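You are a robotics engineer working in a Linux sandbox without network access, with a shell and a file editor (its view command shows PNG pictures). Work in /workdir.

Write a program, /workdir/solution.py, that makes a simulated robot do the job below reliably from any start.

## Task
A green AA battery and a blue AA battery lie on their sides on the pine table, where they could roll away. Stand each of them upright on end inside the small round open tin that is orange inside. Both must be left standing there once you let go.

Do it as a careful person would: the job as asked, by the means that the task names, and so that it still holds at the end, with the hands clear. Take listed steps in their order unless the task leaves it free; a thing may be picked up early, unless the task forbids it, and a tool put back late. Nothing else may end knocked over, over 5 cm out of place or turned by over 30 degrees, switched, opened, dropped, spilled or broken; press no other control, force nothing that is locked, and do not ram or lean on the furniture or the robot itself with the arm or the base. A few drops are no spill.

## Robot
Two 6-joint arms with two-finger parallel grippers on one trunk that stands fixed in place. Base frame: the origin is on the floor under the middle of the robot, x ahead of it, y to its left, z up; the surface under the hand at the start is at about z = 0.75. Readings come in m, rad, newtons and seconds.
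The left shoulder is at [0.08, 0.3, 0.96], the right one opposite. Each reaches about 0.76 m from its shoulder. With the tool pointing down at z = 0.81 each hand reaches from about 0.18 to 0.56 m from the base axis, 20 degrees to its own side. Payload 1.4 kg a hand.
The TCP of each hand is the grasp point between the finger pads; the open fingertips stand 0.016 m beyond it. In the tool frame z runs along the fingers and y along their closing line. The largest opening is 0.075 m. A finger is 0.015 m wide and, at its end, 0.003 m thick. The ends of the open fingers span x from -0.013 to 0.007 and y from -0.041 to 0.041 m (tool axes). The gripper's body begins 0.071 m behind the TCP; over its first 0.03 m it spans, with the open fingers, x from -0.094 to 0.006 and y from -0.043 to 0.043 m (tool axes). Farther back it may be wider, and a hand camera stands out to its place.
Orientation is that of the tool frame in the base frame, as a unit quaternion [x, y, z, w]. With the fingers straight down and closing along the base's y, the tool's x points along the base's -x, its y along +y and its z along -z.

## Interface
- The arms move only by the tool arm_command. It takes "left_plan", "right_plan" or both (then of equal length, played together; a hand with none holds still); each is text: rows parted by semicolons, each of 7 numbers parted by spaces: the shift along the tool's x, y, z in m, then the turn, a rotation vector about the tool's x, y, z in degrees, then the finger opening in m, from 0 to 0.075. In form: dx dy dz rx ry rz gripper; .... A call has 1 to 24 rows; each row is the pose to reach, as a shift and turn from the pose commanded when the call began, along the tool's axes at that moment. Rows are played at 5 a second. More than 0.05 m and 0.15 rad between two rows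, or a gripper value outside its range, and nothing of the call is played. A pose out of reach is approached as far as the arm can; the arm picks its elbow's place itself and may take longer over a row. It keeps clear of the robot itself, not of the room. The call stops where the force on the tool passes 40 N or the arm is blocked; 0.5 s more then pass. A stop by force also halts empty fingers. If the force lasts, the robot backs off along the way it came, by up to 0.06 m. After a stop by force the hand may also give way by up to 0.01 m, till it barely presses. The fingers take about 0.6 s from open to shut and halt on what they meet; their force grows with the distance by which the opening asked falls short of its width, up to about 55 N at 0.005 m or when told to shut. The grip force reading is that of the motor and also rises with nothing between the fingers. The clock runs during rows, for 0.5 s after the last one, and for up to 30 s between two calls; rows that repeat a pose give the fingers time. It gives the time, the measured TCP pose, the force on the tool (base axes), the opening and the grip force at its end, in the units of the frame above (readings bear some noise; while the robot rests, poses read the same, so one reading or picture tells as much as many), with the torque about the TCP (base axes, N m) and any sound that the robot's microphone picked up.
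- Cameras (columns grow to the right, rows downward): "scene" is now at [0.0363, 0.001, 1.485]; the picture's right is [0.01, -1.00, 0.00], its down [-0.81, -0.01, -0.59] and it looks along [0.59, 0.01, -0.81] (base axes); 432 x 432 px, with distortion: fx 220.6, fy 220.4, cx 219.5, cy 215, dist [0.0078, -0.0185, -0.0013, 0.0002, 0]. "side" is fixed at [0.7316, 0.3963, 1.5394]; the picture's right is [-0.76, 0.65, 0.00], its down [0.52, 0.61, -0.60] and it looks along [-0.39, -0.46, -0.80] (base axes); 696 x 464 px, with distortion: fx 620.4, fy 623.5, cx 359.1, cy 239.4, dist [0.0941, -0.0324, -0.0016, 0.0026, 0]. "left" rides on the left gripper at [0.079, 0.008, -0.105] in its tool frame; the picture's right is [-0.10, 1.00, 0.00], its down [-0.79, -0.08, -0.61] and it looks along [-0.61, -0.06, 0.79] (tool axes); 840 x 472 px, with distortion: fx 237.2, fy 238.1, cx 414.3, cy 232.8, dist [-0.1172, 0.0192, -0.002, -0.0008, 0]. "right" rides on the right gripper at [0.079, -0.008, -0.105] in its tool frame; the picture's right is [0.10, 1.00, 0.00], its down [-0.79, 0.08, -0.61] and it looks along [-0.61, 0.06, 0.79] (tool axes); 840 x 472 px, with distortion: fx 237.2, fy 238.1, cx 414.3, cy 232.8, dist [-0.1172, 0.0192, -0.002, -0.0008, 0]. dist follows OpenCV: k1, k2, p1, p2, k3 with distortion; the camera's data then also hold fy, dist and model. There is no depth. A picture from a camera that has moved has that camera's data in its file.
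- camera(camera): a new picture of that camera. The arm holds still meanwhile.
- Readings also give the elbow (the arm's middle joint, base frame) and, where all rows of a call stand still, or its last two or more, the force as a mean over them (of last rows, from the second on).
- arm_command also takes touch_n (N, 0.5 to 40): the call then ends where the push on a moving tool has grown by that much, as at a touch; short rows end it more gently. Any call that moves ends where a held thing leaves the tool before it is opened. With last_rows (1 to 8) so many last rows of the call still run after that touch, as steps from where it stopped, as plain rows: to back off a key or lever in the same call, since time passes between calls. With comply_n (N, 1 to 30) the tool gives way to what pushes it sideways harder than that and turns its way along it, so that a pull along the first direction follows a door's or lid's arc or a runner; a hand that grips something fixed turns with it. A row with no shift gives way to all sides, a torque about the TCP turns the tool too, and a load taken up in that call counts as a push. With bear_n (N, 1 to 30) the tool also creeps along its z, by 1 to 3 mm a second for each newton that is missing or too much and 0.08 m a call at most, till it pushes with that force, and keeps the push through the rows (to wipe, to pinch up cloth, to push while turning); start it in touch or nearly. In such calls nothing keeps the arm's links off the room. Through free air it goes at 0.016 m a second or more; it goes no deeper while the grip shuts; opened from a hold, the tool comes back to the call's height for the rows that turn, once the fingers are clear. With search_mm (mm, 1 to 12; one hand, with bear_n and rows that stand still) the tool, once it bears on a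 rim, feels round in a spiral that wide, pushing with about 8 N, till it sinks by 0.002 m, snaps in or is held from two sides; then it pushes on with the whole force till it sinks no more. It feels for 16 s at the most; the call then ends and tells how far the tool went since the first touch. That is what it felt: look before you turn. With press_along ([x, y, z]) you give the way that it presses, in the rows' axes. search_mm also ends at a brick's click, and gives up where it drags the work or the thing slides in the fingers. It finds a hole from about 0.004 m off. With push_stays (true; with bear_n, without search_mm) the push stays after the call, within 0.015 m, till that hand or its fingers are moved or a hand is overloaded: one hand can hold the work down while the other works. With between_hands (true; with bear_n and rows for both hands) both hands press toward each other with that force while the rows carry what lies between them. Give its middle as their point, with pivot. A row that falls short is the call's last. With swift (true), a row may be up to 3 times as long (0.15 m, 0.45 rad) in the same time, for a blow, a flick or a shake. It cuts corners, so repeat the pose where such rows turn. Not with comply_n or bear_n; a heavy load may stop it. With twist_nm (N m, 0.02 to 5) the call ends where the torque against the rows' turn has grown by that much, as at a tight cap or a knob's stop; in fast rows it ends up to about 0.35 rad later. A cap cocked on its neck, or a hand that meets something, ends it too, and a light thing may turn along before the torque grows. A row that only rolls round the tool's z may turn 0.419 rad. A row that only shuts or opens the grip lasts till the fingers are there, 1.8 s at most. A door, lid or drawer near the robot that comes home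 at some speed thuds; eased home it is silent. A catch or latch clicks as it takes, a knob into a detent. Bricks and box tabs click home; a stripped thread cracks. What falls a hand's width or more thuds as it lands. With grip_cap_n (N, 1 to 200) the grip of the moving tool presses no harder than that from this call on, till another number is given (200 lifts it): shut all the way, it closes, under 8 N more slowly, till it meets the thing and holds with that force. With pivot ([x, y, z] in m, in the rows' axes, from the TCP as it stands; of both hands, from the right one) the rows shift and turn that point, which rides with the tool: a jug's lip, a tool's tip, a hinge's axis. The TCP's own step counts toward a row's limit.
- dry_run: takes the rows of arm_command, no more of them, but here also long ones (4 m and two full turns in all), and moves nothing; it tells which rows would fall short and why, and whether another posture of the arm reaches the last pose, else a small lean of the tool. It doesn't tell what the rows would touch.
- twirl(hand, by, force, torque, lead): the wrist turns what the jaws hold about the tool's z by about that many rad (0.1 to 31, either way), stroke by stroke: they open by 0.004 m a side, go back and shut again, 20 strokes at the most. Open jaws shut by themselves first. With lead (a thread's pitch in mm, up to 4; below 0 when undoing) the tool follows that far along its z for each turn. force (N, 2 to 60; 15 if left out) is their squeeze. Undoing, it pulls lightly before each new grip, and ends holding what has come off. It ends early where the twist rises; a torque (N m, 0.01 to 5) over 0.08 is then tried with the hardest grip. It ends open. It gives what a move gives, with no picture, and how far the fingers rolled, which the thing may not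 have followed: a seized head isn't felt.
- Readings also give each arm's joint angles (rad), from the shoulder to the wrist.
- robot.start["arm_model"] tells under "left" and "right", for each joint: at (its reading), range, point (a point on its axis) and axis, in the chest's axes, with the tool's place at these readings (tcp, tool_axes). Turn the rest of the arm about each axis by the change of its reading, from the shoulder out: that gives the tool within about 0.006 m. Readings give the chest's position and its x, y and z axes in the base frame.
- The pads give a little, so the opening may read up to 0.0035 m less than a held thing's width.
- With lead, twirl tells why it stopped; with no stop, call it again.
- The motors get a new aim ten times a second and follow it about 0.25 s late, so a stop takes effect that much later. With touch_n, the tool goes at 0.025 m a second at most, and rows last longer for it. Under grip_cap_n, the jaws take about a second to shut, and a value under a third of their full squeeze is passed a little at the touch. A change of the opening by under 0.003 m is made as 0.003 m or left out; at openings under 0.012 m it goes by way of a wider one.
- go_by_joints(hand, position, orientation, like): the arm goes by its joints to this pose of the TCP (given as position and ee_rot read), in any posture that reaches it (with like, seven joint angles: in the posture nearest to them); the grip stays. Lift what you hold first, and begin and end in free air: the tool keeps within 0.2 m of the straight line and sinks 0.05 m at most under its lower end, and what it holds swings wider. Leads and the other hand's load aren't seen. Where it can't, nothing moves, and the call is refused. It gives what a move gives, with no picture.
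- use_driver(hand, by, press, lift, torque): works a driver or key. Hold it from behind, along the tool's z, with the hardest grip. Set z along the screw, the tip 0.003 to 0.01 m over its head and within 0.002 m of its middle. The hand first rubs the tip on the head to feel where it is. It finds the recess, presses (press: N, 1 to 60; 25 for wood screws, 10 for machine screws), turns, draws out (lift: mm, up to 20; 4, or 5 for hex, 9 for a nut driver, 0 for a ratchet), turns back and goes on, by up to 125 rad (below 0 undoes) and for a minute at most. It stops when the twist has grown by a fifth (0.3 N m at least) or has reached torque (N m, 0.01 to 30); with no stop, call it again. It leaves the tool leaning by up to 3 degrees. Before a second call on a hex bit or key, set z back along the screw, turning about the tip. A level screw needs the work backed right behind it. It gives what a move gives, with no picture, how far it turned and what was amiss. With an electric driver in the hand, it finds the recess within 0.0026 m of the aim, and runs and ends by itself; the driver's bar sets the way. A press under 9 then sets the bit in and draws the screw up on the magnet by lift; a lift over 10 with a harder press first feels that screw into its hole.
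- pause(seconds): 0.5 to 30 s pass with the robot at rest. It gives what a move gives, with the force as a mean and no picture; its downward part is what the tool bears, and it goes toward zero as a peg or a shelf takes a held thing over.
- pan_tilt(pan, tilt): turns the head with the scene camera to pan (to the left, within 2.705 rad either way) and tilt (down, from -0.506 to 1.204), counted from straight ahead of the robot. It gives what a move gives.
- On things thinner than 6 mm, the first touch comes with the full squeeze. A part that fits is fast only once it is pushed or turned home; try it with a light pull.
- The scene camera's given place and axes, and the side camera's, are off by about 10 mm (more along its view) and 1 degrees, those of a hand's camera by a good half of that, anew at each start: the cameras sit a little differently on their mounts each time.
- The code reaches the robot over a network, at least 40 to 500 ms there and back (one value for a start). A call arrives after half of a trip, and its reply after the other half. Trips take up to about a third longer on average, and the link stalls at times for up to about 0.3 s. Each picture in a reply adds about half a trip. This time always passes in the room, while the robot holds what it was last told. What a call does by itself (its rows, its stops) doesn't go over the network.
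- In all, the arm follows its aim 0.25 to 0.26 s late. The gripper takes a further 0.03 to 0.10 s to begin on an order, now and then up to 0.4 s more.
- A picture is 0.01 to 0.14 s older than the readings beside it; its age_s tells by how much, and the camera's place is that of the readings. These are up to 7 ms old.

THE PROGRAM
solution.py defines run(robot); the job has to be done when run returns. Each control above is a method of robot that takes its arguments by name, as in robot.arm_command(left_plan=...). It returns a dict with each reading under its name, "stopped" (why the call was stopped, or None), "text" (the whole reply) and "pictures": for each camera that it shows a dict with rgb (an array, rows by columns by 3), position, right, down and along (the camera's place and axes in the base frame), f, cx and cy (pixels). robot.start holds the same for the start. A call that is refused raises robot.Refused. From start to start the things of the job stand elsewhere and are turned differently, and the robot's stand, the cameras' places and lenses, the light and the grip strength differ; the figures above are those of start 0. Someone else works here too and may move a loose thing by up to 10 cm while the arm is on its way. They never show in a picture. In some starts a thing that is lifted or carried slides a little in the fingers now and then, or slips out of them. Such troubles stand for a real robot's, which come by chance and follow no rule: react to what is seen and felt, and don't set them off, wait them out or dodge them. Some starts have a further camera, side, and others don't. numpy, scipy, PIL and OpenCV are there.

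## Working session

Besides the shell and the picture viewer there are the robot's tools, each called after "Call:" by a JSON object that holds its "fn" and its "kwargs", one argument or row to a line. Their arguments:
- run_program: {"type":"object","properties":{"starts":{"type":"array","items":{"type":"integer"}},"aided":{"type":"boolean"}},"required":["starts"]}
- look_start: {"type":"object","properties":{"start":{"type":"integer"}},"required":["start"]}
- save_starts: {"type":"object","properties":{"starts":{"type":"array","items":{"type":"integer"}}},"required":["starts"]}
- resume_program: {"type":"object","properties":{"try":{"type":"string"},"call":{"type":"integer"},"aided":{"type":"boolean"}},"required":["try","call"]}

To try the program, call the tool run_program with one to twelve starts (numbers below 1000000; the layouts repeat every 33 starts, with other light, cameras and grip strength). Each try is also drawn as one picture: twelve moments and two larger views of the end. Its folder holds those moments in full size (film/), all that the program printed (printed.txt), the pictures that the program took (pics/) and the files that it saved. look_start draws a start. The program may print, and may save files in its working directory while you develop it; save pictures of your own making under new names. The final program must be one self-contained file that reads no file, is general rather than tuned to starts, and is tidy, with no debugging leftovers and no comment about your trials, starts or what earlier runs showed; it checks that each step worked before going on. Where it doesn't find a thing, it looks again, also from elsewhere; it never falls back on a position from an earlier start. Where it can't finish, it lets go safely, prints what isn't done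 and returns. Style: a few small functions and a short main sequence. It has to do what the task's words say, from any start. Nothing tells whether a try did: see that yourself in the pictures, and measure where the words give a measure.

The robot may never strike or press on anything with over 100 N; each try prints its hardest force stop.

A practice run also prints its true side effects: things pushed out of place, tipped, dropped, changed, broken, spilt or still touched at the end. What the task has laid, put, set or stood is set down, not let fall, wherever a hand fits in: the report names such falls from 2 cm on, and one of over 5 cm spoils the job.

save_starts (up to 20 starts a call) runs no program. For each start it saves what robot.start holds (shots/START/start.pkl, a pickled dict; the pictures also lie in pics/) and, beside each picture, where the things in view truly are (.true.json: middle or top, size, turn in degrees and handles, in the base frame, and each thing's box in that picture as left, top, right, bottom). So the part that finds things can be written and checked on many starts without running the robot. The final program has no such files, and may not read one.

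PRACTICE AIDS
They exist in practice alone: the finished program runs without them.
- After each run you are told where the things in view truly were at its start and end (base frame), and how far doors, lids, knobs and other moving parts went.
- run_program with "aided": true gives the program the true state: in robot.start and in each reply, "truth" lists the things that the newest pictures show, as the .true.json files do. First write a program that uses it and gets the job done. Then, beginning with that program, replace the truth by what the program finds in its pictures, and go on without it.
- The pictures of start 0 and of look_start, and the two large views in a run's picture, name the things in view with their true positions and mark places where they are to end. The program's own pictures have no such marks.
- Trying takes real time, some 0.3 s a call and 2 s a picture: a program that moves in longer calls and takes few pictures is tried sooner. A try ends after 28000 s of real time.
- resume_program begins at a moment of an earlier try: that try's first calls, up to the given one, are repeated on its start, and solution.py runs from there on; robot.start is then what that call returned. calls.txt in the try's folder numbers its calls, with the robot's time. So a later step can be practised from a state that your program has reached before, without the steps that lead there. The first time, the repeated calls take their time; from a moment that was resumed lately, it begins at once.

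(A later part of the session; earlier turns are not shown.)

```bash
cd /workdir; wc -l core.py dev.py; sed -n 1,420p core.py
```

```text
  855 core.py
   46 dev.py
  901 total
"""Stand a green and a blue AA battery on their flat ends in the small open tin.

A battery is gripped with the hand leaning over its plus end, so that a quarter turn about the closing
line sets it upright with the hand clear of the tin. One that points the wrong way for this is first laid
down anew. The arms' readings are loose, so every fine move is measured with the hand's own camera.
"""
import itertools
from typing import NamedTuple

import cv2
import numpy as np
from scipy.ndimage import map_coordinates
from scipy.optimize import least_squares
from scipy.spatial.transform import Rotation

UP = np.array([0.0, 0.0, 1.0])
COLOURS = ("green", "blue")
TABLE = 0.75
LENGTH, RADIUS, SLEEVE = 0.050, 0.0071, 0.0415  # battery; its coloured sleeve begins at the flat end
TIN_RADIUS, TIN_HEIGHT, TIN_FLOOR = 0.037, 0.022, 0.004
LID_RADIUS, LABEL_RADIUS, BIG_HEIGHT = 0.095, 0.0727, 0.079  # the big tin under the small one
LID_TOP = TABLE + BIG_HEIGHT
PINE = np.array([165, 132, 95])  # the table's colour, to which the head's picture is balanced
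SLOT = 0.016  # each battery stands this far from the tin's middle
HOVER = 0.03  # the flat end's height over the tin's floor while it is lined up
GRIP_AT = 0.033  # the fingertips' distance from the flat end
OPEN, WIDE = 0.038, 0.075  # openings to take a battery by its sides and by its ends
SURE = 0.65  # a battery seen from close by matches at least this well
NEAR, FAR = 0.018, 0.07  # how far off a battery may be from the hand's last sight of it, and from the head's
ROOM = 0.012  # left round the tins where that can be done
TRIES = 8  # for each battery

# In tool axes, with the fingers shut: their tips' middle, a finger's edges, and balls that cover the hand.
TIPS = np.array([0.002, 0.0, 0.016])
FINGER_INSIDE = np.array([[-0.0456, 0.002, -0.030], [-0.009, 0.0, 0.012]])
FINGER_OUTSIDE = np.array([[0.0055, 0.0027, 0.016], [0.0055, 0.0076, -0.0114], [0.0055, 0.0213, -0.044]])
TIP_BALLS = np.array([[x, 0.0, 0.016, 0.003] for x in (-0.011, 0.0075)])
FINGER_BALLS = np.array([[-0.002, 0.021, -0.035, 0.008], [-0.04, 0.015, -0.035, 0.008]])
CAMERA_BALL = np.array([0.088, 0.0, -0.117, 0.028])
BODY_BALLS = np.array([[x, y, -0.075, 0.008] for x in (0.0, -0.045, -0.088) for y in (-0.05, 0.0, 0.05)]
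                      + [CAMERA_BALL, [-0.044, 0.0, -0.16, 0.045], [-0.083, 0.0, -0.22, 0.05]])


class Battery(NamedTuple):
    centre: np.ndarray
    axis: np.ndarray  # points to the plus end
    trust: float = 0.0  # how sure it is which end that is
    score: float = 0.0  # how well the picture matches

    def stands(self):
        return abs(self.axis[2]) > 0.5

    def at_height(self, height):
        return self._replace(centre=np.r_[self.centre[:2], height])


class Grip(NamedTuple):
    """A way to take a battery; angles in degrees."""
    arm: "Arm"
    lean: float
    roll: float = 0
    yaw: float = 0  # 0 with the camera over the flat end, 180 over the plus end, 90 with the fingers on the ends
    along: float = GRIP_AT - LENGTH / 2  # from the battery's middle

    def opening(self):
        return WIDE if self.yaw % 180 else OPEN


class Setback(Exception):
    """A step did not work; the scene has to be looked at anew."""


# ---------------------------------------------------------------- geometry

def unit(v):
    return v / np.linalg.norm(v, axis=-1, keepdims=True)


def turn(vector):
    return Rotation.from_rotvec(vector).as_matrix()


def heading(angle):
    return np.array([np.cos(angle), np.sin(angle), 0.0])


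def bearing(v):
    return np.arctan2(v[1], v[0])


def tool_axes(ahead, pitch):
    """Tool pointing down, its camera looking along `ahead`, then pitched forward by `pitch` degrees."""
    side = np.cross(UP, ahead)
    return turn(-np.radians(pitch) * side) @ np.column_stack([-ahead, side, -UP])


def on_both_fingers(balls, opening):
    balls = balls + [0, opening / 2, 0, 0]
    return np.vstack([balls, balls * [1, -1, 1, 1]])


def sole(position, axes, opening):
    """The height of the fingertips' lowest corner."""
    return position[2] + (on_both_fingers(TIP_BALLS, opening)[:, :3] @ axes[2]).min()


def arc(centre, radius, first, last, count):
    return np.array([centre + radius * heading(a) for a in np.linspace(first, last, count)])


def strokes(corners, each=1):
    """Cut a polyline into short strokes: an array of (start, end) pairs."""
    points = np.vstack([np.linspace(a, b, each, endpoint=False) for a, b in zip(corners, corners[1:])]
                       + [corners[-1]])
    return np.stack([points[:-1], points[1:]], 1)


# ---------------------------------------------------------------- seeing

class View:
    """A picture with its camera's place and lens."""

    def __init__(self, reply, camera):
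        picture = reply["pictures"][camera]
        self.rgb = picture["rgb"].astype(np.float32)
        self.eye = np.array(picture["position"])
        self.axes = np.column_stack([picture[k] for k in ("right", "down", "along")])
        self.lens = np.array([[picture["f"], 0, picture["cx"]],
                              [0, picture.get("fy", picture["f"]), picture["cy"]], [0, 0, 1]])
        self.dist = np.array(picture.get("dist", np.zeros(5)), float)

    def pixels(self, points):
        local = (points - self.eye) @ self.axes
        x, y = local[..., 0] / local[..., 2], local[..., 1] / local[..., 2]
        (k1, k2, p1, p2, k3), rr = self.dist, x * x + y * y
        scale = 1 + rr * (k1 + rr * (k2 + rr * k3)) + 2 * (p1 * y + p2 * x)
        return np.stack([x * scale + p2 * rr, y * scale + p1 * rr], -1) * self.lens.diagonal()[:2] + self.lens[:2, 2]

    def at_height(self, uv, height):
        """The point at this height that shows at the pixel."""
        flat = cv2.undistortPointsIter(np.reshape(uv, (1, 1, 2)).astype(float), self.lens, self.dist,
                                       None, None, (3, 50, 1e-3))
        ray = self.axes @ np.r_[flat[0, 0], 1]
        return self.eye + ray * (height - self.eye[2]) / ray[2]

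    def colours(self, points):
        uv = self.pixels(points)
        return np.stack([sample(self.rgb[..., k], uv) for k in range(3)], -1)

    def shades(self, colour):
        """How strongly each pixel has a sleeve's colour, and how white it is."""
        r, g, b = np.moveaxis(np.log(cv2.GaussianBlur(self.rgb, (0, 0), 0.7) + 5), -1, 0)
        if colour == "green":
            tint = 2 * np.minimum(g - 0.6 * r - 0.4 * b, 3 * g + r - 4 * b)
        else:
            tint = np.minimum(b - r, 2 * (b - g)) + 0.3
        return np.clip(tint, -0.4, 0.7), 1.2 * np.minimum(r, b) - np.maximum(r, g)

    def peaks(self, colour):
        """The pixels where this colour stands out above the other two, the strongest first."""
        levels, own = np.log(cv2.GaussianBlur(self.rgb, (0, 0), 1.0) + 10), 1 + COLOURS.index(colour)
        glow = levels[..., own] - np.delete(levels, own, -1).max(-1)
        peaks = (glow == cv2.dilate(glow, np.ones((15, 15)))) & (glow > 0.175)
        return np.argwhere(peaks)[np.argsort(-glow[peaks]), ::-1]


def sample(image, uv):
    return map_coordinates(image, [uv[..., 1], uv[..., 0]], order=1, mode="nearest")


def shares(rgb):
    """Red, green and blue as shares of the brightness, damped in the dark."""
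    return np.moveaxis(rgb / (rgb.sum(-1, keepdims=True) + 30), -1, 0)


def largest(mask):
    count, labels, stats, _ = cv2.connectedComponentsWithStats(mask.astype(np.uint8))
    return labels == 1 + stats[1:, cv2.CC_STAT_AREA].argmax() if count > 1 else mask


def match(view, tint, white, centre, axis, margin):
    """How well batteries at these poses explain the picture: a coloured sleeve, then a white band."""
    foot = centre - LENGTH / 2 * axis
    side = unit(np.cross(axis, view.eye - foot))
    frame = np.stack([axis, side, np.cross(side, axis)], 1)

    def mean(image, along, across):
        spots = np.array([(a, b, np.sqrt(max(RADIUS ** 2 - b ** 2, 0))) for a in along for b in across])
        return sample(image, view.pixels(foot[:, None] + spots @ frame)).mean(1)

    wide, long = np.linspace(-1, 1, 9) * (RADIUS - margin), np.linspace(0.003, SLEEVE - 0.003, 7)
    band = SLEEVE + 0.002, SLEEVE + 0.005
    ends = mean(tint, (margin, SLEEVE - margin), wide) - mean(tint, (-margin, SLEEVE + margin), wide)
    flanks = [mean(tint, long, [k * (RADIUS - margin)]) - mean(tint, long, [k * (RADIUS + margin)]) for k in (1, -1)]
    cap = mean(white, band, wide) - 0.6 * mean(white, band, (-0.011, 0.011)) - 0.4 * mean(white, long[-2:], wide)
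    return ends + np.min(flanks, 0) + 0.7 * np.clip(cap, -0.7, 0.7)


def fit_battery(view, shades, guess, shifts, turns=()):
    """The best match round a guess, which may be off by about these shifts and (turn, pivot) pairs."""
    moves = np.array([np.r_[shift, 0, 0, 0] for shift in shifts]
                     + [np.r_[np.cross(spin, guess.centre - pivot), spin] for spin, pivot in turns])
    least = min(1.5 * np.linalg.norm(guess.centre - view.eye) / view.lens[0, 0], 0.004)
    random = np.random.default_rng(0)
    x = random.normal(size=(4000, len(moves)))
    for fine in 0.6 ** np.arange(9):
        centre, axis = guess.centre + x @ moves[:, :3], turn(x @ moves[:, 3:]) @ guess.axis
        scores = match(view, *shades, centre, axis, max(0.004 * fine, least))
        best = np.argsort(0.02 * (x * x).sum(1) - scores)[:30]
        x = np.repeat(x[best], 20, 0) + 0.3 * fine * random.normal(size=(600, len(moves)))
    return Battery(centre[best[0]], axis[best[0]], guess.trust, scores[best[0]])


def find_near(view, colour, guess, rise=0.005):
    """The battery near where it is expected; both ways round are weighed."""
    shades, shifts = view.shades(colour), np.diag([0.015, 0.015, rise])
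    flipped = Battery(guess.centre - (LENGTH - SLEEVE) * guess.axis * [1, 1, 0], -guess.axis)
    one, other = [fit_battery(view, shades, way, shifts, [(0.15 * UP, way.centre)]) for way in (guess, flipped)]
    vote = one.score - other.score + guess.trust
    return (one if vote > 0 else other)._replace(trust=abs(vote))


def find_held(view, colour, grip):
    """The battery in the fingers, which may have slid along them or swung about their closing line."""
    side = grip.arm.axes[:, 1]
    axis = grip.arm.axes @ tool_axes(heading(0), 90 - grip.lean)[2]
    deep, pivot, drooping = np.cross(side, axis), grip.arm.tips() + 0.008 * axis, turn(-0.15 * side) @ axis
    tint, white = view.shades(colour)
    seen = fit_battery(view, (tint, 0 * white), Battery(pivot - 0.016 * drooping, drooping),
                       [0.006 * axis, 0.001 * side, 0.0015 * deep], [(0.4 * side, pivot), (0.015 * deep, pivot)])
    swing = np.arctan2(seen.axis @ deep, seen.axis @ axis)
    log("swing", np.degrees(swing))
    doubt = turn(-max(swing / 2, -0.05) * side)  # a small swing shows too faintly to be taken in full
    return seen._replace(centre=pivot + doubt @ (seen.centre - pivot), axis=doubt @ seen.axis)


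def fit_outline(view, shade, outline, spread, reach, guesses):
    """Fit outline(x), strokes with `shade` higher on their left, to the picture's edges.

    x is expected within `spread` of zero, and the outline within `reach` pixels of that for one of the guesses.
    Returns x and, for each stroke, whether it lies on an edge."""
    blurred = {blur: cv2.GaussianBlur(shade, (0, 0), blur) for blur in (2, 1.5, 1, 0.7)}

    def project(x):
        uv = view.pixels(outline(x))
        return uv.mean(1), unit(uv[:, 1] - uv[:, 0]) @ [[0, -1], [1, 0]]

    def rise(at, across, blur):
        return np.clip(sample(blurred[blur], at + across) - sample(blurred[blur], at - across), -0.5, 0.5)

    def solve(x, goal, normal, weight):
        def residuals(x):
            return np.r_[weight * ((project(x)[0] - goal) * normal).sum(1), x / spread]
        return least_squares(residuals, x, x_scale=spread, loss="soft_l1", max_nfev=15).x

    def best_shift(x):
        at, normal = project(x)
        shifts = np.array(list(itertools.product(range(-reach, reach + 1, 3), repeat=2)))
        scores = rise(at + shifts[:, None], 4 * normal, 2).sum(1)
        return scores.max(), x, at + shifts[scores.argmax()], normal

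    def refine(x):
        for span, blur in ((9, 2), (9, 2), (6, 1.5), (4, 1), (2.5, 0.7), (2.5, 0.7)):
            at, normal = project(x)
            offsets = np.linspace(-span, span, 41)[:, None]
            steps = rise(at + offsets[..., None] * normal, blur * normal, blur)
            peak = np.maximum(steps - 0.8 * steps.max(0), 0) + 1e-9
            offset = (peak * offsets).sum(0) / peak.sum(0)
            found = (steps.max(0) > 0.08) & (np.abs(offset) < 0.8 * span)
            x = solve(x, at + offset[:, None] * normal, normal, found * 2.5 / span)
        return x, found & (np.abs(offset) < 1.2)

    starts = sorted(map(best_shift, guesses), key=lambda start: -start[0])[:5]
    return max((refine(solve(*start[1:], 0.4)) for start in starts), key=lambda fit: fit[1].sum())


def fit_tin(view, tin, lid):
    """The middle of the tin's floor and the true upward direction, as this view has them; None if unsure."""
    towards, half = bearing(view.eye - tin), np.arccos(TIN_RADIUS / np.linalg.norm((view.eye - tin)[:2]))
    foot = arc(0 * UP, TIN_RADIUS, towards + half, towards - half, 21)
    rim = arc(TIN_HEIGHT * UP, TIN_RADIUS, towards - half, towards + half - 2 * np.pi, 25)
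    small = np.vstack([strokes(foot), strokes([foot[-1], rim[0]], 6), strokes(rim), strokes([rim[-1], foot[0]], 6)])
    label = strokes(arc(lid - tin, LABEL_RADIUS, 0, 2 * np.pi, 101))

    def outline(x):
        return tin + x[:3] + np.vstack([small, label + [x[5], x[6], 0]]) @ turn([x[3], x[4], 0]).T

    pale = view.rgb[..., 2] / (view.rgb[..., 0] + 15)
    guesses = [np.r_[far * heading(towards) + high * UP, 0, 0, 0, 0]
               for far in (-0.022, 0, 0.022) for high in (-0.024, -0.012, 0, 0.012, 0.024)]
    x, good = fit_outline(view, pale, outline, np.array([0.02, 0.02, 0.02, 0.07, 0.07, 0.006, 0.006]), 60, guesses)
    log("tin", np.round(x, 4), good[:len(small)].mean(), good[len(small):].mean(), draw=(view, outline(x), good))
    if good[:len(small)].mean() < 0.45 or good[len(small):].mean() < 0.35:
        return None
    up = turn([x[3], x[4], 0]) @ UP
    return tin + x[:3] + TIN_FLOOR * up, up


class Scene:
    """The table, the wall behind it, the two tins and the batteries, from the head's camera."""

    def __init__(self, robot, tilt):
        robot.pan_tilt(pan=0.0, tilt=tilt)
        self.view = View(robot.camera(camera="scene"), "scene")
        step = 0.005
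        x, y = np.mgrid[0.15:1.1:step, -0.75:0.75:step]
        grid = np.stack([x, y, 0 * x], -1)
        self.lid, self.tin = self.find_tins(grid + LID_TOP * UP, step)
        self.balance(self.view)
        r, g, b = shares(self.view.colours(grid + TABLE * UP))
        wood = (np.abs(r - g - 0.085) < 0.045) & (np.abs(g - b - 0.095) < 0.045) & (r + g + b > 0.8)
        wood = largest(cv2.morphologyEx(wood.astype(np.uint8), cv2.MORPH_OPEN, np.ones((5, 5), np.uint8)))
        self.top = cv2.convexHull(grid[wood][:, :2].astype(np.float32))
        corners = cv2.boxPoints(cv2.minAreaRect(self.top))
        depth = unit(np.r_[min(np.diff(corners[:3], axis=0), key=np.linalg.norm), 0])
        self.back = depth * np.sign(depth @ self.lid)
        self.wall = (corners @ self.back[:2]).max()
        room = step * cv2.distanceTransform(np.pad(wood, 1).astype(np.uint8), cv2.DIST_L2, 5)[1:-1, 1:-1]
        self.spots = grid[::6, ::6][room[::6, ::6] > 0.055] + (TABLE + RADIUS) * UP
        log("scene", self.lid, self.tin, self.back, self.wall, len(self.spots), image=wood)

    def find_tins(self, grid, step):
        """The middles of the big tin's red lid and of the small tin's foot on it."""
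        r, g, b = shares(self.view.colours(grid))
        red = (g < 0.4 * r) & (b > 0.6 * g) & (r > 0.4)
        reach = int(LID_RADIUS / step) + 2
        away = step * np.hypot(*np.mgrid[-reach:reach + 1, -reach:reach + 1])
        band = (away > LABEL_RADIUS) & (away < LID_RADIUS)
        label = (away > 0.75 * LABEL_RADIUS) & (away < 0.9 * LABEL_RADIUS)
        match = cv2.filter2D(red.astype(np.float32), -1, band / band.sum() - label / label.sum())
        lid = grid.reshape(-1, 3)[match.argmax()]
        r, g, b = shares(self.view.colours(grid + TIN_HEIGHT / 2 * UP))
        disc = away < TIN_RADIUS
        orange = cv2.filter2D((b < 0.5 * r).astype(np.float32), -1, disc / disc.sum())
        orange *= np.linalg.norm(grid - lid, axis=-1) < LID_RADIUS - TIN_RADIUS
        if match.max() < 0.3 or orange.max() < 0.6:
            raise Setback("the tin is not in view")
        return lid, grid[orange > orange.max() - 0.06].mean(0)

    def balance(self, view):
        view.rgb *= PINE / np.median(view.colours(arc(self.lid, 0.17, 0, 6.2, 90) - BIG_HEIGHT * UP), 0)

    def find_battery(self, view, colour, may_stand):
        """The battery on the table or on the big tin; None if this view shows none."""
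        for uv in view.peaks(colour):
            high = view.at_height(uv, LID_TOP + RADIUS)
            floor = LID_TOP if np.linalg.norm(high - self.lid) < LID_RADIUS else TABLE
            spot = view.at_height(uv, floor + RADIUS)
            if cv2.pointPolygonTest(self.top, tuple(spot[:2]), False) < 0:
                continue
            rough = fit_battery(view, view.shades(colour), Battery(spot, heading(0)), 0.008 * np.eye(3)[:2],
                                [(2 * UP, spot)])
            guesses = [rough] + may_stand * [Battery(view.at_height(uv, floor + LENGTH / 2), UP)]
            battery = max((find_near(view, colour, guess, rise=0) for guess in guesses), key=lambda b: b.score)
            log("battery", colour, battery)
            if np.linalg.norm((battery.centre - self.tin)[:2]) > TIN_RADIUS + 0.02:
                return battery
        return None

    def clearance(self, points):
        """How far each point is from the tins, the wall and the robot's own platform."""
        def tower(middle, radius, top):
            return np.maximum(np.linalg.norm((points - middle)[:, :2], axis=1) - radius, points[:, 2] - top)
        return np.min([tower(self.lid, LID_RADIUS, LID_TOP), tower(self.tin, TIN_RADIUS, LID_TOP + 0.056),
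                       self.wall - points @ self.back, np.maximum(points[:, 0] - 0.17, points[:, 2] - 0.9)], 0)

    def hand_clearance(self, position, axes, opening, room=0.0):
        """How far the hand is from the table, and from other things beyond the `room` left round them."""
        def gaps(balls, rise):
            points = position + balls[:, :3] @ axes.T + rise * UP
            return np.minimum(self.clearance(points) - room, points[:, 2] - TABLE - 0.004) - balls[:, 3]
        return min(gaps(np.vstack([BODY_BALLS, on_both_fingers(FINGER_BALLS, opening)]), 0).min(),
                   gaps(on_both_fingers(TIP_BALLS, opening), 0.02).min())


# ---------------------------------------------------------------- arms

class Arm:
    """One arm: its kinematics, its latest reading and the pose last commanded."""

    def __init__(self, robot, name):
        self.robot, self.name = robot, name
        model, chest = robot.start["arm_model"][name], np.array(robot.start["chest position"])
        self.rest, self.range = np.array(model["at"]), np.array(model["range"])
        self.links = list(zip(np.array(model["point"]) + chest, np.array(model["axis"])))
        self.tool = np.array(model["tcp"]) + chest, np.array(model["tool_axes"]).T
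        self.base = self.links[0][0] * [1, 1, 0]
        self.mount, self.mount_support = np.zeros(3), 0.55
        self.take(robot.start)
        self.aim, self.opening = (self.position, self.axes), min(self.width, WIDE)
        self.calibrate(View(robot.start, name))

    def take(self, reply):
        self.position = np.array(reply[self.name + "_position"])
        self.axes = Rotation.from_quat(reply[self.name + "_ee_rot"]).as_matrix()
        self.joints, self.width = np.array(reply[self.name + "_joint angles"]), reply[self.name + "_width"]
        if reply["stopped"]:
            self.aim = self.position, self.axes
            raise Setback(reply["stopped"])

    def forward(self, joints):
        """The tool's position and axes, and their Jacobian."""
        spin, shift, frames = np.eye(3), np.zeros(3), []
        for (point, axis), angle in zip(self.links, joints - self.rest):
            frames.append((spin @ point + shift, spin @ axis))
            step = cv2.Rodrigues(axis * angle)[0]
            spin, shift = spin @ step, shift + spin @ (point - step @ point)
        position, (points, axes) = spin @ self.tool[0] + shift, np.swapaxes(frames, 0, 1)
        return position, spin @ self.tool[1], np.hstack([np.cross(axes, position - points), axes]).T

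    def solve(self, position, axes, margin=0.1, loose=False):
        """Joint angles for a pose, off the limits and with a bent elbow; `loose` lets the axes give way."""
        low, high = self.range.T + np.outer([margin, -margin], np.ptp(self.range, axis=1) > 0)
        low[3] = 0.55 + 2 * margin
        weight = np.repeat([1, 0.03 if loose else 0.2], 3)
        joints = self.rest
        for _ in range(30):
            at, spin, jacobian = self.forward(joints)
            error = weight * np.r_[position - at, Rotation.from_matrix(axes @ spin.T).as_rotvec()]
            if np.linalg.norm(error) < 3e-4:
```

```bash
cd /workdir; sed -n 421,900p core.py
```

```text
                return joints
            push = jacobian.T @ (weight * error)
            jacobian = weight[:, None] * jacobian * ~((joints <= low) & (push < 0) | (joints >= high) & (push > 0))
            step = jacobian.T @ np.linalg.solve(jacobian @ jacobian.T + 1e-4 * np.eye(6), error)
            joints = np.clip(joints + step / max(1, 2 * np.abs(step).max()), low, high)
        return joints if loose else None

    def reaches(self, position, axes, margin=0.1):
        """Whether the arm can take this pose and come down on it."""
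        return all(self.solve(position + lift * UP, axes, margin) is not None for lift in (0.04, 0.0))

    def go(self, goal):
        """Go by the joints, in pieces short enough to keep to the straight line between the angles."""
        pieces = int(np.abs(goal - self.joints).max() / 1.2) + 1
        for joints in np.linspace(self.joints, goal, pieces + 1)[1:]:
            position, axes, _ = self.forward(joints)
            reply = self.robot.go_by_joints(hand=self.name, position=position.tolist(), like=joints.tolist(),
                                            orientation=Rotation.from_matrix(axes).as_quat().tolist())
            self.aim = position, axes
            self.take(reply)

    def move(self, position, axes, opening=None, stride=0.02, wait=0):
        """Command a straight move."""
        self.opening = self.opening if opening is None else opening
        shift = (position - self.aim[0]) @ self.aim[1]
        twist = Rotation.from_matrix(self.aim[1].T @ axes).as_rotvec(degrees=True)
        count = min(int(max(np.linalg.norm(shift) / stride, np.linalg.norm(twist) / 5)) + 1, 24 - wait)
        parts = np.minimum(np.arange(1, count + wait + 1) / count, 1)
        rows = [" ".join(f"{v:.5f}" for v in (*part * shift, *part * twist, self.opening)) for part in parts]
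        reply = self.robot.arm_command(**{self.name + "_plan": ";".join(rows)})
        self.aim = position, axes
        self.take(reply)

    def shift(self, by, **how):
        self.move(self.aim[0] + by, self.aim[1], **how)

    def trim(self, position, axes, **how):
        """Move so that the reading comes to this pose, allowing for how the soft joints trail."""
        self.move(self.aim[0] + position - self.position, axes @ self.axes.T @ self.aim[1], **how)

    def set_fingers(self, opening, wait=0):
        self.move(*self.aim, opening=opening, wait=wait)

    def sink(self, goal, below, patience):
        """Go down on `goal` in small steps, till so many of them fail or the hand is this far below it."""
        heights = [self.position[2]] * patience
        while (rest := heights[-1] - goal[2] + below) > 0:
            free = heights[-2] - heights[-1] > 0.002
            self.shift(0.5 * free * (goal - self.position) * [1, 1, 0] - min(0.004, rest + 0.001) * UP)
            heights.append(self.position[2])
            under_way = heights[0] - heights[-1] > 0.003 or len(heights) > patience + 5
            if under_way and heights[-1 - patience] - heights[-1] < 0.0025:
                return

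    def back_off(self):
        """Rise clear of the table and the tins."""
        if self.position[2] < 0.93:
            above = self.solve(self.position + 0.055 * UP, self.aim[1], margin=0.02, loose=True)
            self.move(*self.forward(above)[:2], stride=0.012)

    def tips(self):
        return self.position + self.axes @ TIPS

    def holds(self):
        return self.opening == 0 and self.width > 0.008

    def calibrate(self, view):
        """Tell from the open fingers' edges how the camera sits on its mount; keep the best fit."""
        finger = np.vstack([strokes(FINGER_INSIDE, 14), strokes(FINGER_OUTSIDE, 9)]) + [0, self.width / 2, 0]
        both = np.vstack([finger, (finger * [1, -1, 1])[:, ::-1]])
        x, good = fit_outline(view, np.log(view.rgb[..., 0] + 15),
                              lambda x: self.position + (both + x) @ self.axes.T, np.full(3, 0.005), 21, [np.zeros(3)])
        log("mount", x, good.mean(), draw=(view, self.position + (both + x) @ self.axes.T, good))
        if good.mean() > self.mount_support:
            self.mount, self.mount_support = -x, good.mean()

    def look(self):
        """A picture from the hand, once that has stopped swaying."""
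        self.take(self.robot.pause(seconds=0.5))
        view = View(self.robot.camera(camera=self.name), self.name)
        if self.mount_support < 0.85 and self.opening >= OPEN:
            self.calibrate(view)
        view.eye = view.eye + self.axes @ self.mount
        return view

    def clearance(self, scene, joints):
        """How far the hand and its load are from other things at these joint angles."""
        position, axes, _ = self.forward(joints)
        load = min(scene.clearance(position[None])[0], position[2] - TABLE + 0.015) - 0.035
        return min(scene.hand_clearance(position, axes, self.width), load)

    def raised(self, joints, scene=None, room=np.inf):
        """The lowest posture straight above these joint angles that has this much room; at most the highest."""
        position, axes, _ = self.forward(joints)
        for height in np.arange(position[2] + 0.02, 1.0, 0.02):
            if scene and self.clearance(scene, joints) > room:
                break
            joints = self.solve(np.r_[position[:2], height], axes, loose=True)
        return joints

    def travel(self, scene, goal):
        """Go to the joint angles `goal`, as low as the things on the table allow."""
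        line = np.linspace(self.joints, goal, int(np.abs(goal - self.joints).max() / 0.8) + 2)
        for room in (0.028, 0.05, 0.08, 0.12, np.inf):
            stops = [self.raised(joints, scene, room) for joints in line]
            if all(self.clearance(scene, q) > 0.022 for a, b in zip(stops, stops[1:]) for q in np.linspace(a, b, 9)):
                break
        log("travel", self.name, room)
        for before, stop in zip([line[0]] + stops, stops + [goal]):
            if np.abs(stop - before).max() > 0.01:
                self.go(stop)

    def park(self):
        """Fold the arm away to its own side, out of the head's view and of the other arm's way."""
        outward = heading(np.sign(self.base[1]) * np.radians(70))
        goal = self.solve(self.base + 0.22 * outward + 0.99 * UP, tool_axes(outward, 0), loose=True)
        if np.abs(goal - self.joints).max() > 0.15:
            self.back_off()
            self.go(self.raised(self.joints))
            self.go(goal)


# ---------------------------------------------------------------- planning

def grip_pose(battery, grip):
    """The tool's pose with the fingertips at either side of the battery; on the table if it lies."""
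    between = battery.centre + grip.along * battery.axis
    if battery.stands():
        axes = tool_axes(heading(bearing(battery.centre - grip.arm.base) + np.radians(grip.roll)), 90 - grip.lean)
        return between - axes @ TIPS, axes
    ahead = heading(bearing(battery.axis) + np.radians(grip.yaw))
    roll = turn(np.radians(grip.roll) * ahead)
    axes = roll @ tool_axes(ahead, -grip.lean)
    position = between - axes @ TIPS
    gap = sole(position, axes, grip.opening()) - (battery.centre[2] - RADIUS)
    return position - gap / roll[2, 2] * roll[:, 2], axes


def can_grip(scene, battery, grip, margin=0.1, room=ROOM):
    position, axes = grip_pose(battery, grip)
    return scene.hand_clearance(position, axes, grip.opening(), room) > 0 and grip.arm.reaches(position, axes, margin)


def standing_axes(scene, grip, slot):
    """The tool's axes that hold the battery upright over its slot; None if the arm can't reach it."""
    for swing in (0, 15, -15, 30, -30):
        upright = Battery(slot + (TIN_FLOOR + LENGTH / 2) * UP, UP)
        position, axes = grip_pose(upright, grip._replace(roll=swing))
        camera = position + axes @ CAMERA_BALL[:3]
        if scene.clearance(camera[None])[0] > CAMERA_BALL[3] + 0.008 and grip.arm.reaches(position, axes):
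            return axes
    return None


def upending_grips(scene, arms, battery, slot, **reserve):
    """Grips from which the battery can be stood in the tin."""
    for slant, arm in itertools.product(() if battery.stands() else ((25, 0), (20, 0), (25, 8), (25, -8)), arms):
        grip = Grip(arm, *slant)
        if can_grip(scene, battery, grip, **reserve) and standing_axes(scene, grip, slot) is not None:
            yield grip


def moving_grips(scene, arms, battery):
    """Grips by which the battery might be laid anew, the roomiest and plainest first."""
    def cost(grip):
        squeeze = max(-scene.hand_clearance(*grip_pose(battery, grip), grip.opening(), ROOM), 0)
        return abs(grip.lean - 15) + grip.roll ** 2 / 4 + 3e3 * abs(grip.along) + 2e3 * grip.opening() + 1e4 * squeeze

    if battery.stands():
        yaw, along = (0, 0.006) if battery.axis[2] > 0 else (180, -0.006)
        return [Grip(arm, 38, roll, yaw, along) for roll in (0, 20, -20, 40, -40, 60, -60) for arm in arms]
    leans = (30, 15, 0, -15, -28, -38)
    return sorted((Grip(*choice) for choice in itertools.chain(
        itertools.product(arms, leans, (0, 10, -10, 20, -20, 30, -30), (0, 180), (0, 0.013, -0.013)),
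        itertools.product(arms, leans, [0], (90, -90), [0]))), key=cost)


def plans(scene, arms, battery, slot):
    """Ways to go on, the best first: a grip, and how to lay the battery anew (None if it can go straight in)."""
    arms = sorted(arms, key=lambda arm: np.linalg.norm(battery.centre - arm.base))
    for grip in upending_grips(scene, arms, battery, slot):
        yield grip, None
    places = []
    for arm, spot, angle in itertools.product(arms, scene.spots, (-105, -85, -60, -30, 0, 30, 60, 85, 105)):
        if 0.24 < np.linalg.norm((spot - arm.base)[:2]) < 0.32 + 0.002 * abs(angle):
            places.append((arm, Battery(spot, heading(bearing(spot - arm.base) + np.radians(angle)))))
    places.sort(key=lambda p: np.linalg.norm(p[1].centre - battery.centre) - 0.02 * p[1].axis @ battery.axis)
    for grip in moving_grips(scene, arms, battery):
        if can_grip(scene, battery, grip, room=0):
            for next_arm, place in places[:300]:
                if (can_grip(scene, place, grip._replace(roll=0), room=0.03)
                        and any(upending_grips(scene, [next_arm], place, slot, margin=0.18, room=0.03))):
                    yield grip, place
                    break


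# ---------------------------------------------------------------- steps

def follow(arm, colour, battery, rise, drift):
    """Look at the battery again; it must be within `drift` of where it was. One seen end on stays as it was."""
    view = arm.look()
    seen = find_near(view, colour, battery, rise)
    log("seen", seen, unit(view.eye - battery.centre) @ battery.axis)
    if seen.score > SURE and np.linalg.norm(seen.centre - battery.centre) < drift:
        return seen
    if drift < FAR and abs(unit(view.eye - battery.centre) @ battery.axis) > 0.8:
        return battery
    raise Setback(f"the {colour} battery is not where it was")


def close_in(scene, colour, planned, grip):
    """Bring the open fingers round the battery, by sight.

    Returns None once they are there, or how the battery lies if the grip does not suit that."""
    arm, battery = grip.arm, planned
    position, axes = grip_pose(battery, grip)
    slope = UP + 0.2 * unit((battery.centre - scene.lid) * [1, 1, 0])
    arm.set_fingers(grip.opening())
    arm.travel(scene, arm.raised(arm.solve(position + 0.065 * slope, axes, loose=True), scene, 0.015))
    for lift, drift in ((0.045, FAR), (0.025, NEAR), (0.012, NEAR)):
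        battery = follow(arm, colour, battery, 0.005, drift)
        position, axes = grip_pose(battery, grip)
        if battery.axis @ planned.axis < 0.9:
            return battery._replace(centre=planned.centre)
        if not can_grip(scene, battery.at_height(planned.centre[2]), grip, margin=0.02, room=-0.02):
            return battery.at_height(planned.centre[2])
        arm.trim(position + lift * slope, axes)
    for tolerance in (0.004, 0.006, np.inf):
        arm.sink(position, 0.002 if battery.stands() else 0.025, patience=3)
        if not battery.stands():
            battery = battery.at_height(sole(arm.position, arm.axes, arm.width) + RADIUS)
        battery = follow(arm, colour, battery, 0.002, NEAR)
        position, axes = grip_pose(battery, grip)
        if battery.axis @ planned.axis < 0.9:
            return battery._replace(centre=planned.centre)
        if np.linalg.norm((position - arm.position)[:2]) < tolerance:
            return None
        arm.move(np.r_[position[:2], arm.position[2] + 0.016], arm.aim[1])


def lift(grip, colour):
    """Shut the fingers on the battery and raise it."""
    arm = grip.arm
    arm.set_fingers(0.0)
    if abs(arm.width + 0.001 - (LENGTH if grip.opening() == WIDE else 2 * RADIUS)) > 0.004:
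        arm.set_fingers(grip.opening())
        raise Setback(f"the fingers missed the {colour} battery")
    arm.move(arm.position + 0.045 * UP, arm.aim[1])
    if not arm.holds():
        raise Setback(f"the {colour} battery slipped out")


def let_go(arm):
    held = arm.width
    arm.set_fingers(min(held + 0.007, WIDE), wait=2)
    arm.set_fingers(min(held + 0.018, WIDE))


def lay(scene, grip, place):
    """Put the held battery down on the table."""
    arm = grip.arm
    position, axes = grip_pose(place, grip._replace(roll=0))
    arm.travel(scene, arm.solve(position + 0.045 * UP, axes, loose=True))
    arm.move(position + 0.025 * UP, axes)
    arm.trim(position + 0.014 * UP, axes)
    arm.sink(position, 0.025, patience=2)
    let_go(arm)
    arm.back_off()


def face_tin(scene, grip, slot):
    """Bring the hand before the tin, pitched so as to hold a battery upright."""
    axes = standing_axes(scene, grip, slot)
    ahead = unit(axes[:, 2] * [1, 1, 0])
    grip.arm.travel(scene, grip.arm.solve(slot + 0.11 * UP - 0.07 * ahead, axes, loose=True))


def line_up(scene, colour, grip, slot):
    """Bring the held battery upright over its slot, by sight.

    Returns the tool's position that will set it on the tin's floor, and where the tin is."""
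    arm, tin = grip.arm, scene.tin
    back = 0.7 * UP - unit(arm.axes[:, 2] * [1, 1, 0])
    for _ in range(9):
        view = arm.look()
        battery, fit = find_held(view, colour, grip), fit_tin(view, tin, tin + scene.lid - scene.tin)
        if not arm.holds() or battery.score < 0.2:
            raise Setback(f"the {colour} battery is not seen in the fingers")
        if fit is None:
            arm.shift(0.012 * back)
            continue
        floor, up = fit
        tin, tilt = floor - TIN_FLOOR * up, np.cross(battery.axis, up)
        axes, foot = turn(tilt) @ arm.axes, turn(tilt) @ (battery.centre - LENGTH / 2 * battery.axis - arm.position)
        position = floor + turn(np.cross(UP, up)) @ (slot - scene.tin) - foot
        height, off = (arm.position - position) @ up, np.linalg.norm(np.cross(arm.position - position, up))
        log("over", np.degrees(tilt), height, position + height * up - arm.position, battery.score, foot @ axes)
        if not arm.reaches(position, axes, margin=0.0):
            raise Setback(f"the tin is out of reach as the {colour} battery is held")
        if off < 0.005 and np.linalg.norm(tilt) < np.radians(4) and height < HOVER + 0.02:
            arm.trim(position + 0.012 * up, axes, stride=0.006)
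            return position, tin
        arm.trim(position + HOVER * up + min(off / 4, 0.015) * back, axes)
    raise Setback(f"the {colour} battery could not be lined up with the tin")


def stand(scene, colour, grip, slot):
    """Carry the held battery to its slot, set it down upright and draw back. Returns where the tin is."""
    arm = grip.arm
    face_tin(scene, grip, slot)
    position, tin = line_up(scene, colour, grip, slot)
    arm.sink(position + 0.0015 * UP, 0.0, patience=2)
    log("set", position - arm.position, look=arm)
    if arm.position[2] > position[2] + 0.008:
        raise Setback(f"the {colour} battery did not come down on the tin's floor")
    let_go(arm)
    ahead = unit(arm.axes[:, 2] * [1, 1, 0])
    arm.move(arm.position + 0.03 * UP - 0.006 * ahead, arm.aim[1], stride=0.008)
    arm.shift(0.02 * UP - 0.06 * ahead)
    return tin


def seen_standing(scene, arm, tin):
    """The colours of the batteries that the hand's camera sees standing in the tin."""
    view = arm.look()
    floor, up = fit_tin(view, tin, tin + scene.lid - scene.tin) or (tin + TIN_FLOOR * UP, UP)
    guess, seen = Battery(floor + LENGTH / 2 * up, up), set()
    for colour in COLOURS:
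        tint, white = view.shades(colour)
        battery = fit_battery(view, (tint, white), guess, np.diag([0.012, 0.012, 0.002]))
        over_rim = sample(tint, view.pixels(battery.centre + np.linspace(0.002 * up, 0.013 * up, 9))).mean()
        log("upright", colour, battery.score, over_rim, battery.centre - guess.centre)
        if battery.score > 0.5 and over_rim > 0.25 and np.linalg.norm(battery.centre - guess.centre) < TIN_RADIUS:
            seen.add(colour)
    return seen


def transfer(scene, arms, colour, battery, slot, spent):
    """Bring one battery from the table into the tin, passing over `spent` plans at first.

    Returns the colours then seen standing."""
    for skip in (spent, 0, 0, 0, 0):
        ways = list(itertools.islice(plans(scene, arms, battery, slot), skip + 1))
        if not ways:
            raise Setback(f"the {colour} battery is out of reach")
        grip, place = ways[-1]
        log("plan", grip.arm.name, grip[1:], place)
        for arm in arms:
            if arm is not grip.arm:
                arm.park()
        elsewhere = close_in(scene, colour, battery, grip)
        if elsewhere:
            grip.arm.back_off()
            battery = elsewhere
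            continue
        try:
            lift(grip, colour)
            if not place:
                return seen_standing(scene, grip.arm, stand(scene, colour, grip, slot))
            lay(scene, grip, place)
            battery = place
        finally:
            if grip.arm.holds():
                grip.arm.back_off()
                lay(scene, grip, battery)
    raise Setback(f"the {colour} battery does not stay put")


def look_round(scene, arms, colour):
    """Look into the tin and over the table with each hand's camera.

    Returns the colours seen standing in the tin, and the battery if it is found elsewhere."""
    standing = set()
    for arm in arms:
        arm.set_fingers(WIDE)
        grip = Grip(arm, 30)
        if standing_axes(scene, grip, scene.tin) is not None:
            face_tin(scene, grip, scene.tin)
            standing |= seen_standing(scene, arm, scene.tin)
        if colour in standing:
            break
        ahead = heading(bearing(scene.tin - arm.base) / 2)
        arm.travel(scene, arm.solve(arm.base + 0.3 * ahead + 0.95 * UP, tool_axes(ahead, 0), loose=True))
        view = arm.look()
        scene.balance(view)
        battery = scene.find_battery(view, colour, may_stand=True)
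        if battery:
            return standing, battery
        arm.park()
    return standing, None


def attempt(robot, arms, colour, standing, count):
    """One go at a battery, from a fresh look at the scene. Returns the colours then seen standing."""
    for arm in arms:
        arm.park()
    scene = Scene(robot, tilt=(1.0, 0.9, 1.1)[count % 3])
    battery = scene.find_battery(scene.view, colour, may_stand=count % 2)
    if battery is None:
        seen, battery = look_round(scene, arms, colour)
        standing = standing | seen
    if colour in standing:
        return standing
    if battery is None:
        raise Setback(f"the {colour} battery is not in view")
    slot = scene.tin + (-SLOT if standing else SLOT) * unit(scene.tin * [1, 1, 0])
    return transfer(scene, arms, colour, battery, slot, spent=count // 2)


def clear_away(robot, arm):
    """Set down whatever the hand still holds, and park the arm."""
    try:
        if arm.holds():
            arm.sink(arm.position, arm.position[2] - TABLE, patience=2)
            let_go(arm)
        arm.park()
    except (Setback, robot.Refused) as why:
        print(f"The {arm.name} arm could not be parked: {why}")


def run(robot):
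    arms = [Arm(robot, "left"), Arm(robot, "right")]
    standing, tries = set(), dict.fromkeys(COLOURS, 0)
    while waiting := [colour for colour in COLOURS if colour not in standing and tries[colour] < TRIES]:
        colour = waiting[0]
        try:
            standing = attempt(robot, arms, colour, standing, tries[colour])
        except (Setback, robot.Refused) as why:
            print(f"Setback: {why}")
        tries[colour] += 1
        for arm in arms:
            clear_away(robot, arm)
    for colour in COLOURS:
        print(f"The {colour} battery stands in the tin." if colour in standing else
              f"Not done: the {colour} battery is not seen standing in the tin.")
```

```bash
cd /workdir; cat dev.py; cat mk.sh; cat mkres.py; cat ed.py; cat t_heads.py; ls
```

```text
# ======== development wrapper
import pickle, time
np.set_printoptions(precision=4, suppress=True, linewidth=200)
_N = [0]; _PICS = []
_F = open("trace.txt", "w"); _print = print
def _tr(*a): _print(*a, file=_F); _F.flush()
def print(*a): _tr("PRINT", *a); _print(*a)
def log(tag, *a, draw=None, image=None, look=None):
    _tr(tag, *[np.round(x, 4) if isinstance(x, float) else x for x in a])
    if look is not None: look.look()
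    if draw is not None:
        view, S, good = draw; uv = np.clip(view.pixels(S).mean(1), -2000, 2000)
        x0, y0 = np.maximum(uv.min(0) - 25, 0).astype(int); x1, y1 = (uv.max(0) + 25).astype(int)
        crop = view.rgb[y0:y1, x0:x1, ::-1]
        if crop.size:
            im = cv2.resize((255 * (crop / 255) ** .7).astype(np.uint8), None, fx=2, fy=2, interpolation=cv2.INTER_CUBIC)
            for p, g in zip(uv, good): cv2.circle(im, tuple(((p - [x0, y0] + .5) * 2).astype(int).tolist()), 1, (255, 255, 0) if g else (255, 0, 255), -1)
            cv2.imwrite(f"d{_N[0]:03d}_{tag}.png", im)
    if image is not None: cv2.imwrite(f"d{_N[0]:03d}_{tag}.png", (image * 255).astype(np.uint8)[::-1, ::-1])
class _Proxy:
    def __init__(s, robot): s._r = robot; s.start = robot.start; s.Refused = robot.Refused
    def __getattr__(s, name):
        def call(**kw):
            _N[0] += 1; r = getattr(s._r, name)(**kw)
            if name == "camera":
                T = [t for t in r.get("truth", [])]
                _PICS.append((_N[0], kw["camera"], r["pictures"][kw["camera"]], T, dict(_STATE)))
                _tr(f"  #{_N[0]} pic {kw['camera']}", *[f"[{t['centre']} y{t['yaw']} t{t['tilt']}]" for t in T if "batt" in t["name"]])
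            return r
        return call
_STATE = {}
_take = Arm.take
def _take2(s, reply):
    try: _take(s, reply)
    finally:
        _STATE[s.name] = (s.position, s.axes, s.width, s.mount)
        if hasattr(s, "aim"):
            _tr(f"  #{_N[0]} {s.name[0]} t{reply['t']} {s.position} lag {np.round((s.position - s.aim[0]) * 1e3, 1)} {np.round(Rotation.from_matrix(s.axes @ s.aim[1].T).as_rotvec(degrees=True), 1)} F{reply[s.name + '_wrist_force']} w{s.width}", reply["stopped"] or "",
                  *[l for l in reply["text"].split("\n") if "sound" in l or "short" in l or "heard" in l or "reach" in l])
Arm.take = _take2
_run = run
def run(robot):
    try: _run(_Proxy(robot))
    finally: pickle.dump(_PICS, open("log.pkl", "wb"))
cat core.py dev.py > solution.py
import pickle,sys
st=pickle.load(open(f'shots/{sys.argv[1]}/start.pkl','rb'))
keep={k:st[k] for k in ('arm_model','chest position')}
src=open('core.py').read()+open('dev.py').read()+f'''
from numpy import array
_KEEP={keep!r}
def run(robot):
    p=_Proxy(robot)
    row="0 0 0 0 0 0 0.075"
    r=dict(robot.arm_command(left_plan=row,right_plan=row))
    r["pictures"]={{c:robot.camera(camera=c)["pictures"][c] for c in ("left","right")}}
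    p.start={{**_KEEP,**r}}
    try: _run(p)
    finally: pickle.dump(_PICS, open("log.pkl", "wb"))
'''
open('solution.py','w').write(src)
class Ed:
    def __init__(s,f='core.py'): s.f=f; s.s=open(f).read()
    def rep(s,a,b):
        assert s.s.count(a)>=1,a
        s.s=s.s.replace(a,b)
    def between(s,a,b,new):
        i=s.s.index(a); j=s.s.index(b,i) if b else len(s.s); s.s=s.s[:i]+new+s.s[j:]
    def save(s): open(s.f,'w').write(s.s)
import pickle,sys
exec(open('core.py').read())
from multiprocessing import Pool
def log(*a,**k): pass
class Fake:
    def __init__(s,p): s.p=p
    def camera(s,camera): return {'pictures':{camera:s.p}}
    def pan_tilt(s,**k): pass
D=pickle.load(open('heads.pkl','rb'))
def one(i):
    name,n,p,T=D[i]; sc=Scene(Fake(p),1); v=sc.view; B=[t for t in T if 'batt' in t['name']]
    tin=[t for t in T if t['name']=='round pick tin'][0]; bias=(sc.tin-tin['centre'])*[1,1,0]; out=[]
    for colour,t in zip(COLOURS,B):
        sh=v.shades(colour); g=cv2.GaussianBlur(sh[0],(0,0),1.0); g=g-cv2.medianBlur(((g+.4)*200).astype(np.uint8),15)/200+.4
        pk=(g==cv2.dilate(g,np.ones((15,15))))&(g>.15); k=0
        for uv in np.argwhere(pk)[np.argsort(-g[pk]),::-1]:
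            high=v.at_height(uv,LID_TOP+RADIUS); floor=LID_TOP if np.linalg.norm(high-sc.lid)<LID_RADIUS else TABLE
            spot=v.at_height(uv,floor+RADIUS)
            if cv2.pointPolygonTest(sc.top,tuple(spot[:2]),False)<0: continue
            rough=fit_battery(v,sh,Battery(spot,heading(0)),0.008*np.eye(3)[:2],[(2*UP,spot)])
            a=find_near(v,colour,rough,0); b=find_near(v,colour,Battery(v.at_height(uv,floor+LENGTH/2),UP),0)
            px=v.pixels(np.array(t['centre'])+bias); true=np.linalg.norm(px-uv)<11
            what=min(T,key=lambda q:np.linalg.norm(v.pixels(np.array(q['centre'])+bias)-uv))['name']
            out.append((name,n,colour,t['centre'][2],true,what,g[uv[1],uv[0]],a.score,b.score,floor,np.linalg.norm((a.centre-sc.tin)[:2]),cv2.pointPolygonTest(sc.top,tuple(spot[:2]),True),k)); k+=1
            if k>4: break
        out.append((name,n,colour,t['centre'][2],None,'',0,0,0,0,0,0,0))
    return out
cv2.setNumThreads(1)
with Pool() as P: R=sum(P.map(one,range(len(D)),4),[])
pickle.dump(R,open('heads_r.pkl','wb'))
base.py
col.py
core.py
core_015.py
core_020.py
core_old.py
dev.py
dev_near.py
dpic.py
e1.py
e2.py
e3.py
e4.py
e5.py
e6.py
ed.py
h1.py
heads.pkl
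heads_r.pkl
held.pkl
held_data.py
holds.py
kin.py
lie.pkl
lst.py
lu.sh
m1.py
m2.py
mk.sh
mk_heads.py
mk_held.py
mk_lie.py
mk_sc.py
mk_tins.py
mk_up.py
mkres.py
mont.py
mt.py
p1.txt
p2.txt
p_vis.py
pic.py
pics
pol.pkl
runs
sc.pkl
sc_data.py
shots
sinks.py
solution.py
stands.py
start0
t_118.py
t_age.py
t_endon.py
t_fing.py
t_fing2.py
t_fit.py
t_glow.py
t_head.py
t_heads.py
t_held.py
t_hov.py
t_lie.py
t_mv.py
t_near.py
t_plan.py
t_plan15.py
t_pol.py
t_pol2.py
t_pol3.py
t_reach.py
t_rng.py
t_sc.py
t_tin.py
t_tins.py
t_tins2.py
t_tip.py
t_up.py
t_up2.py
tinmv.py
tins.pkl
tr.sh
up.pkl
v
v_lie.py
vis.py
```

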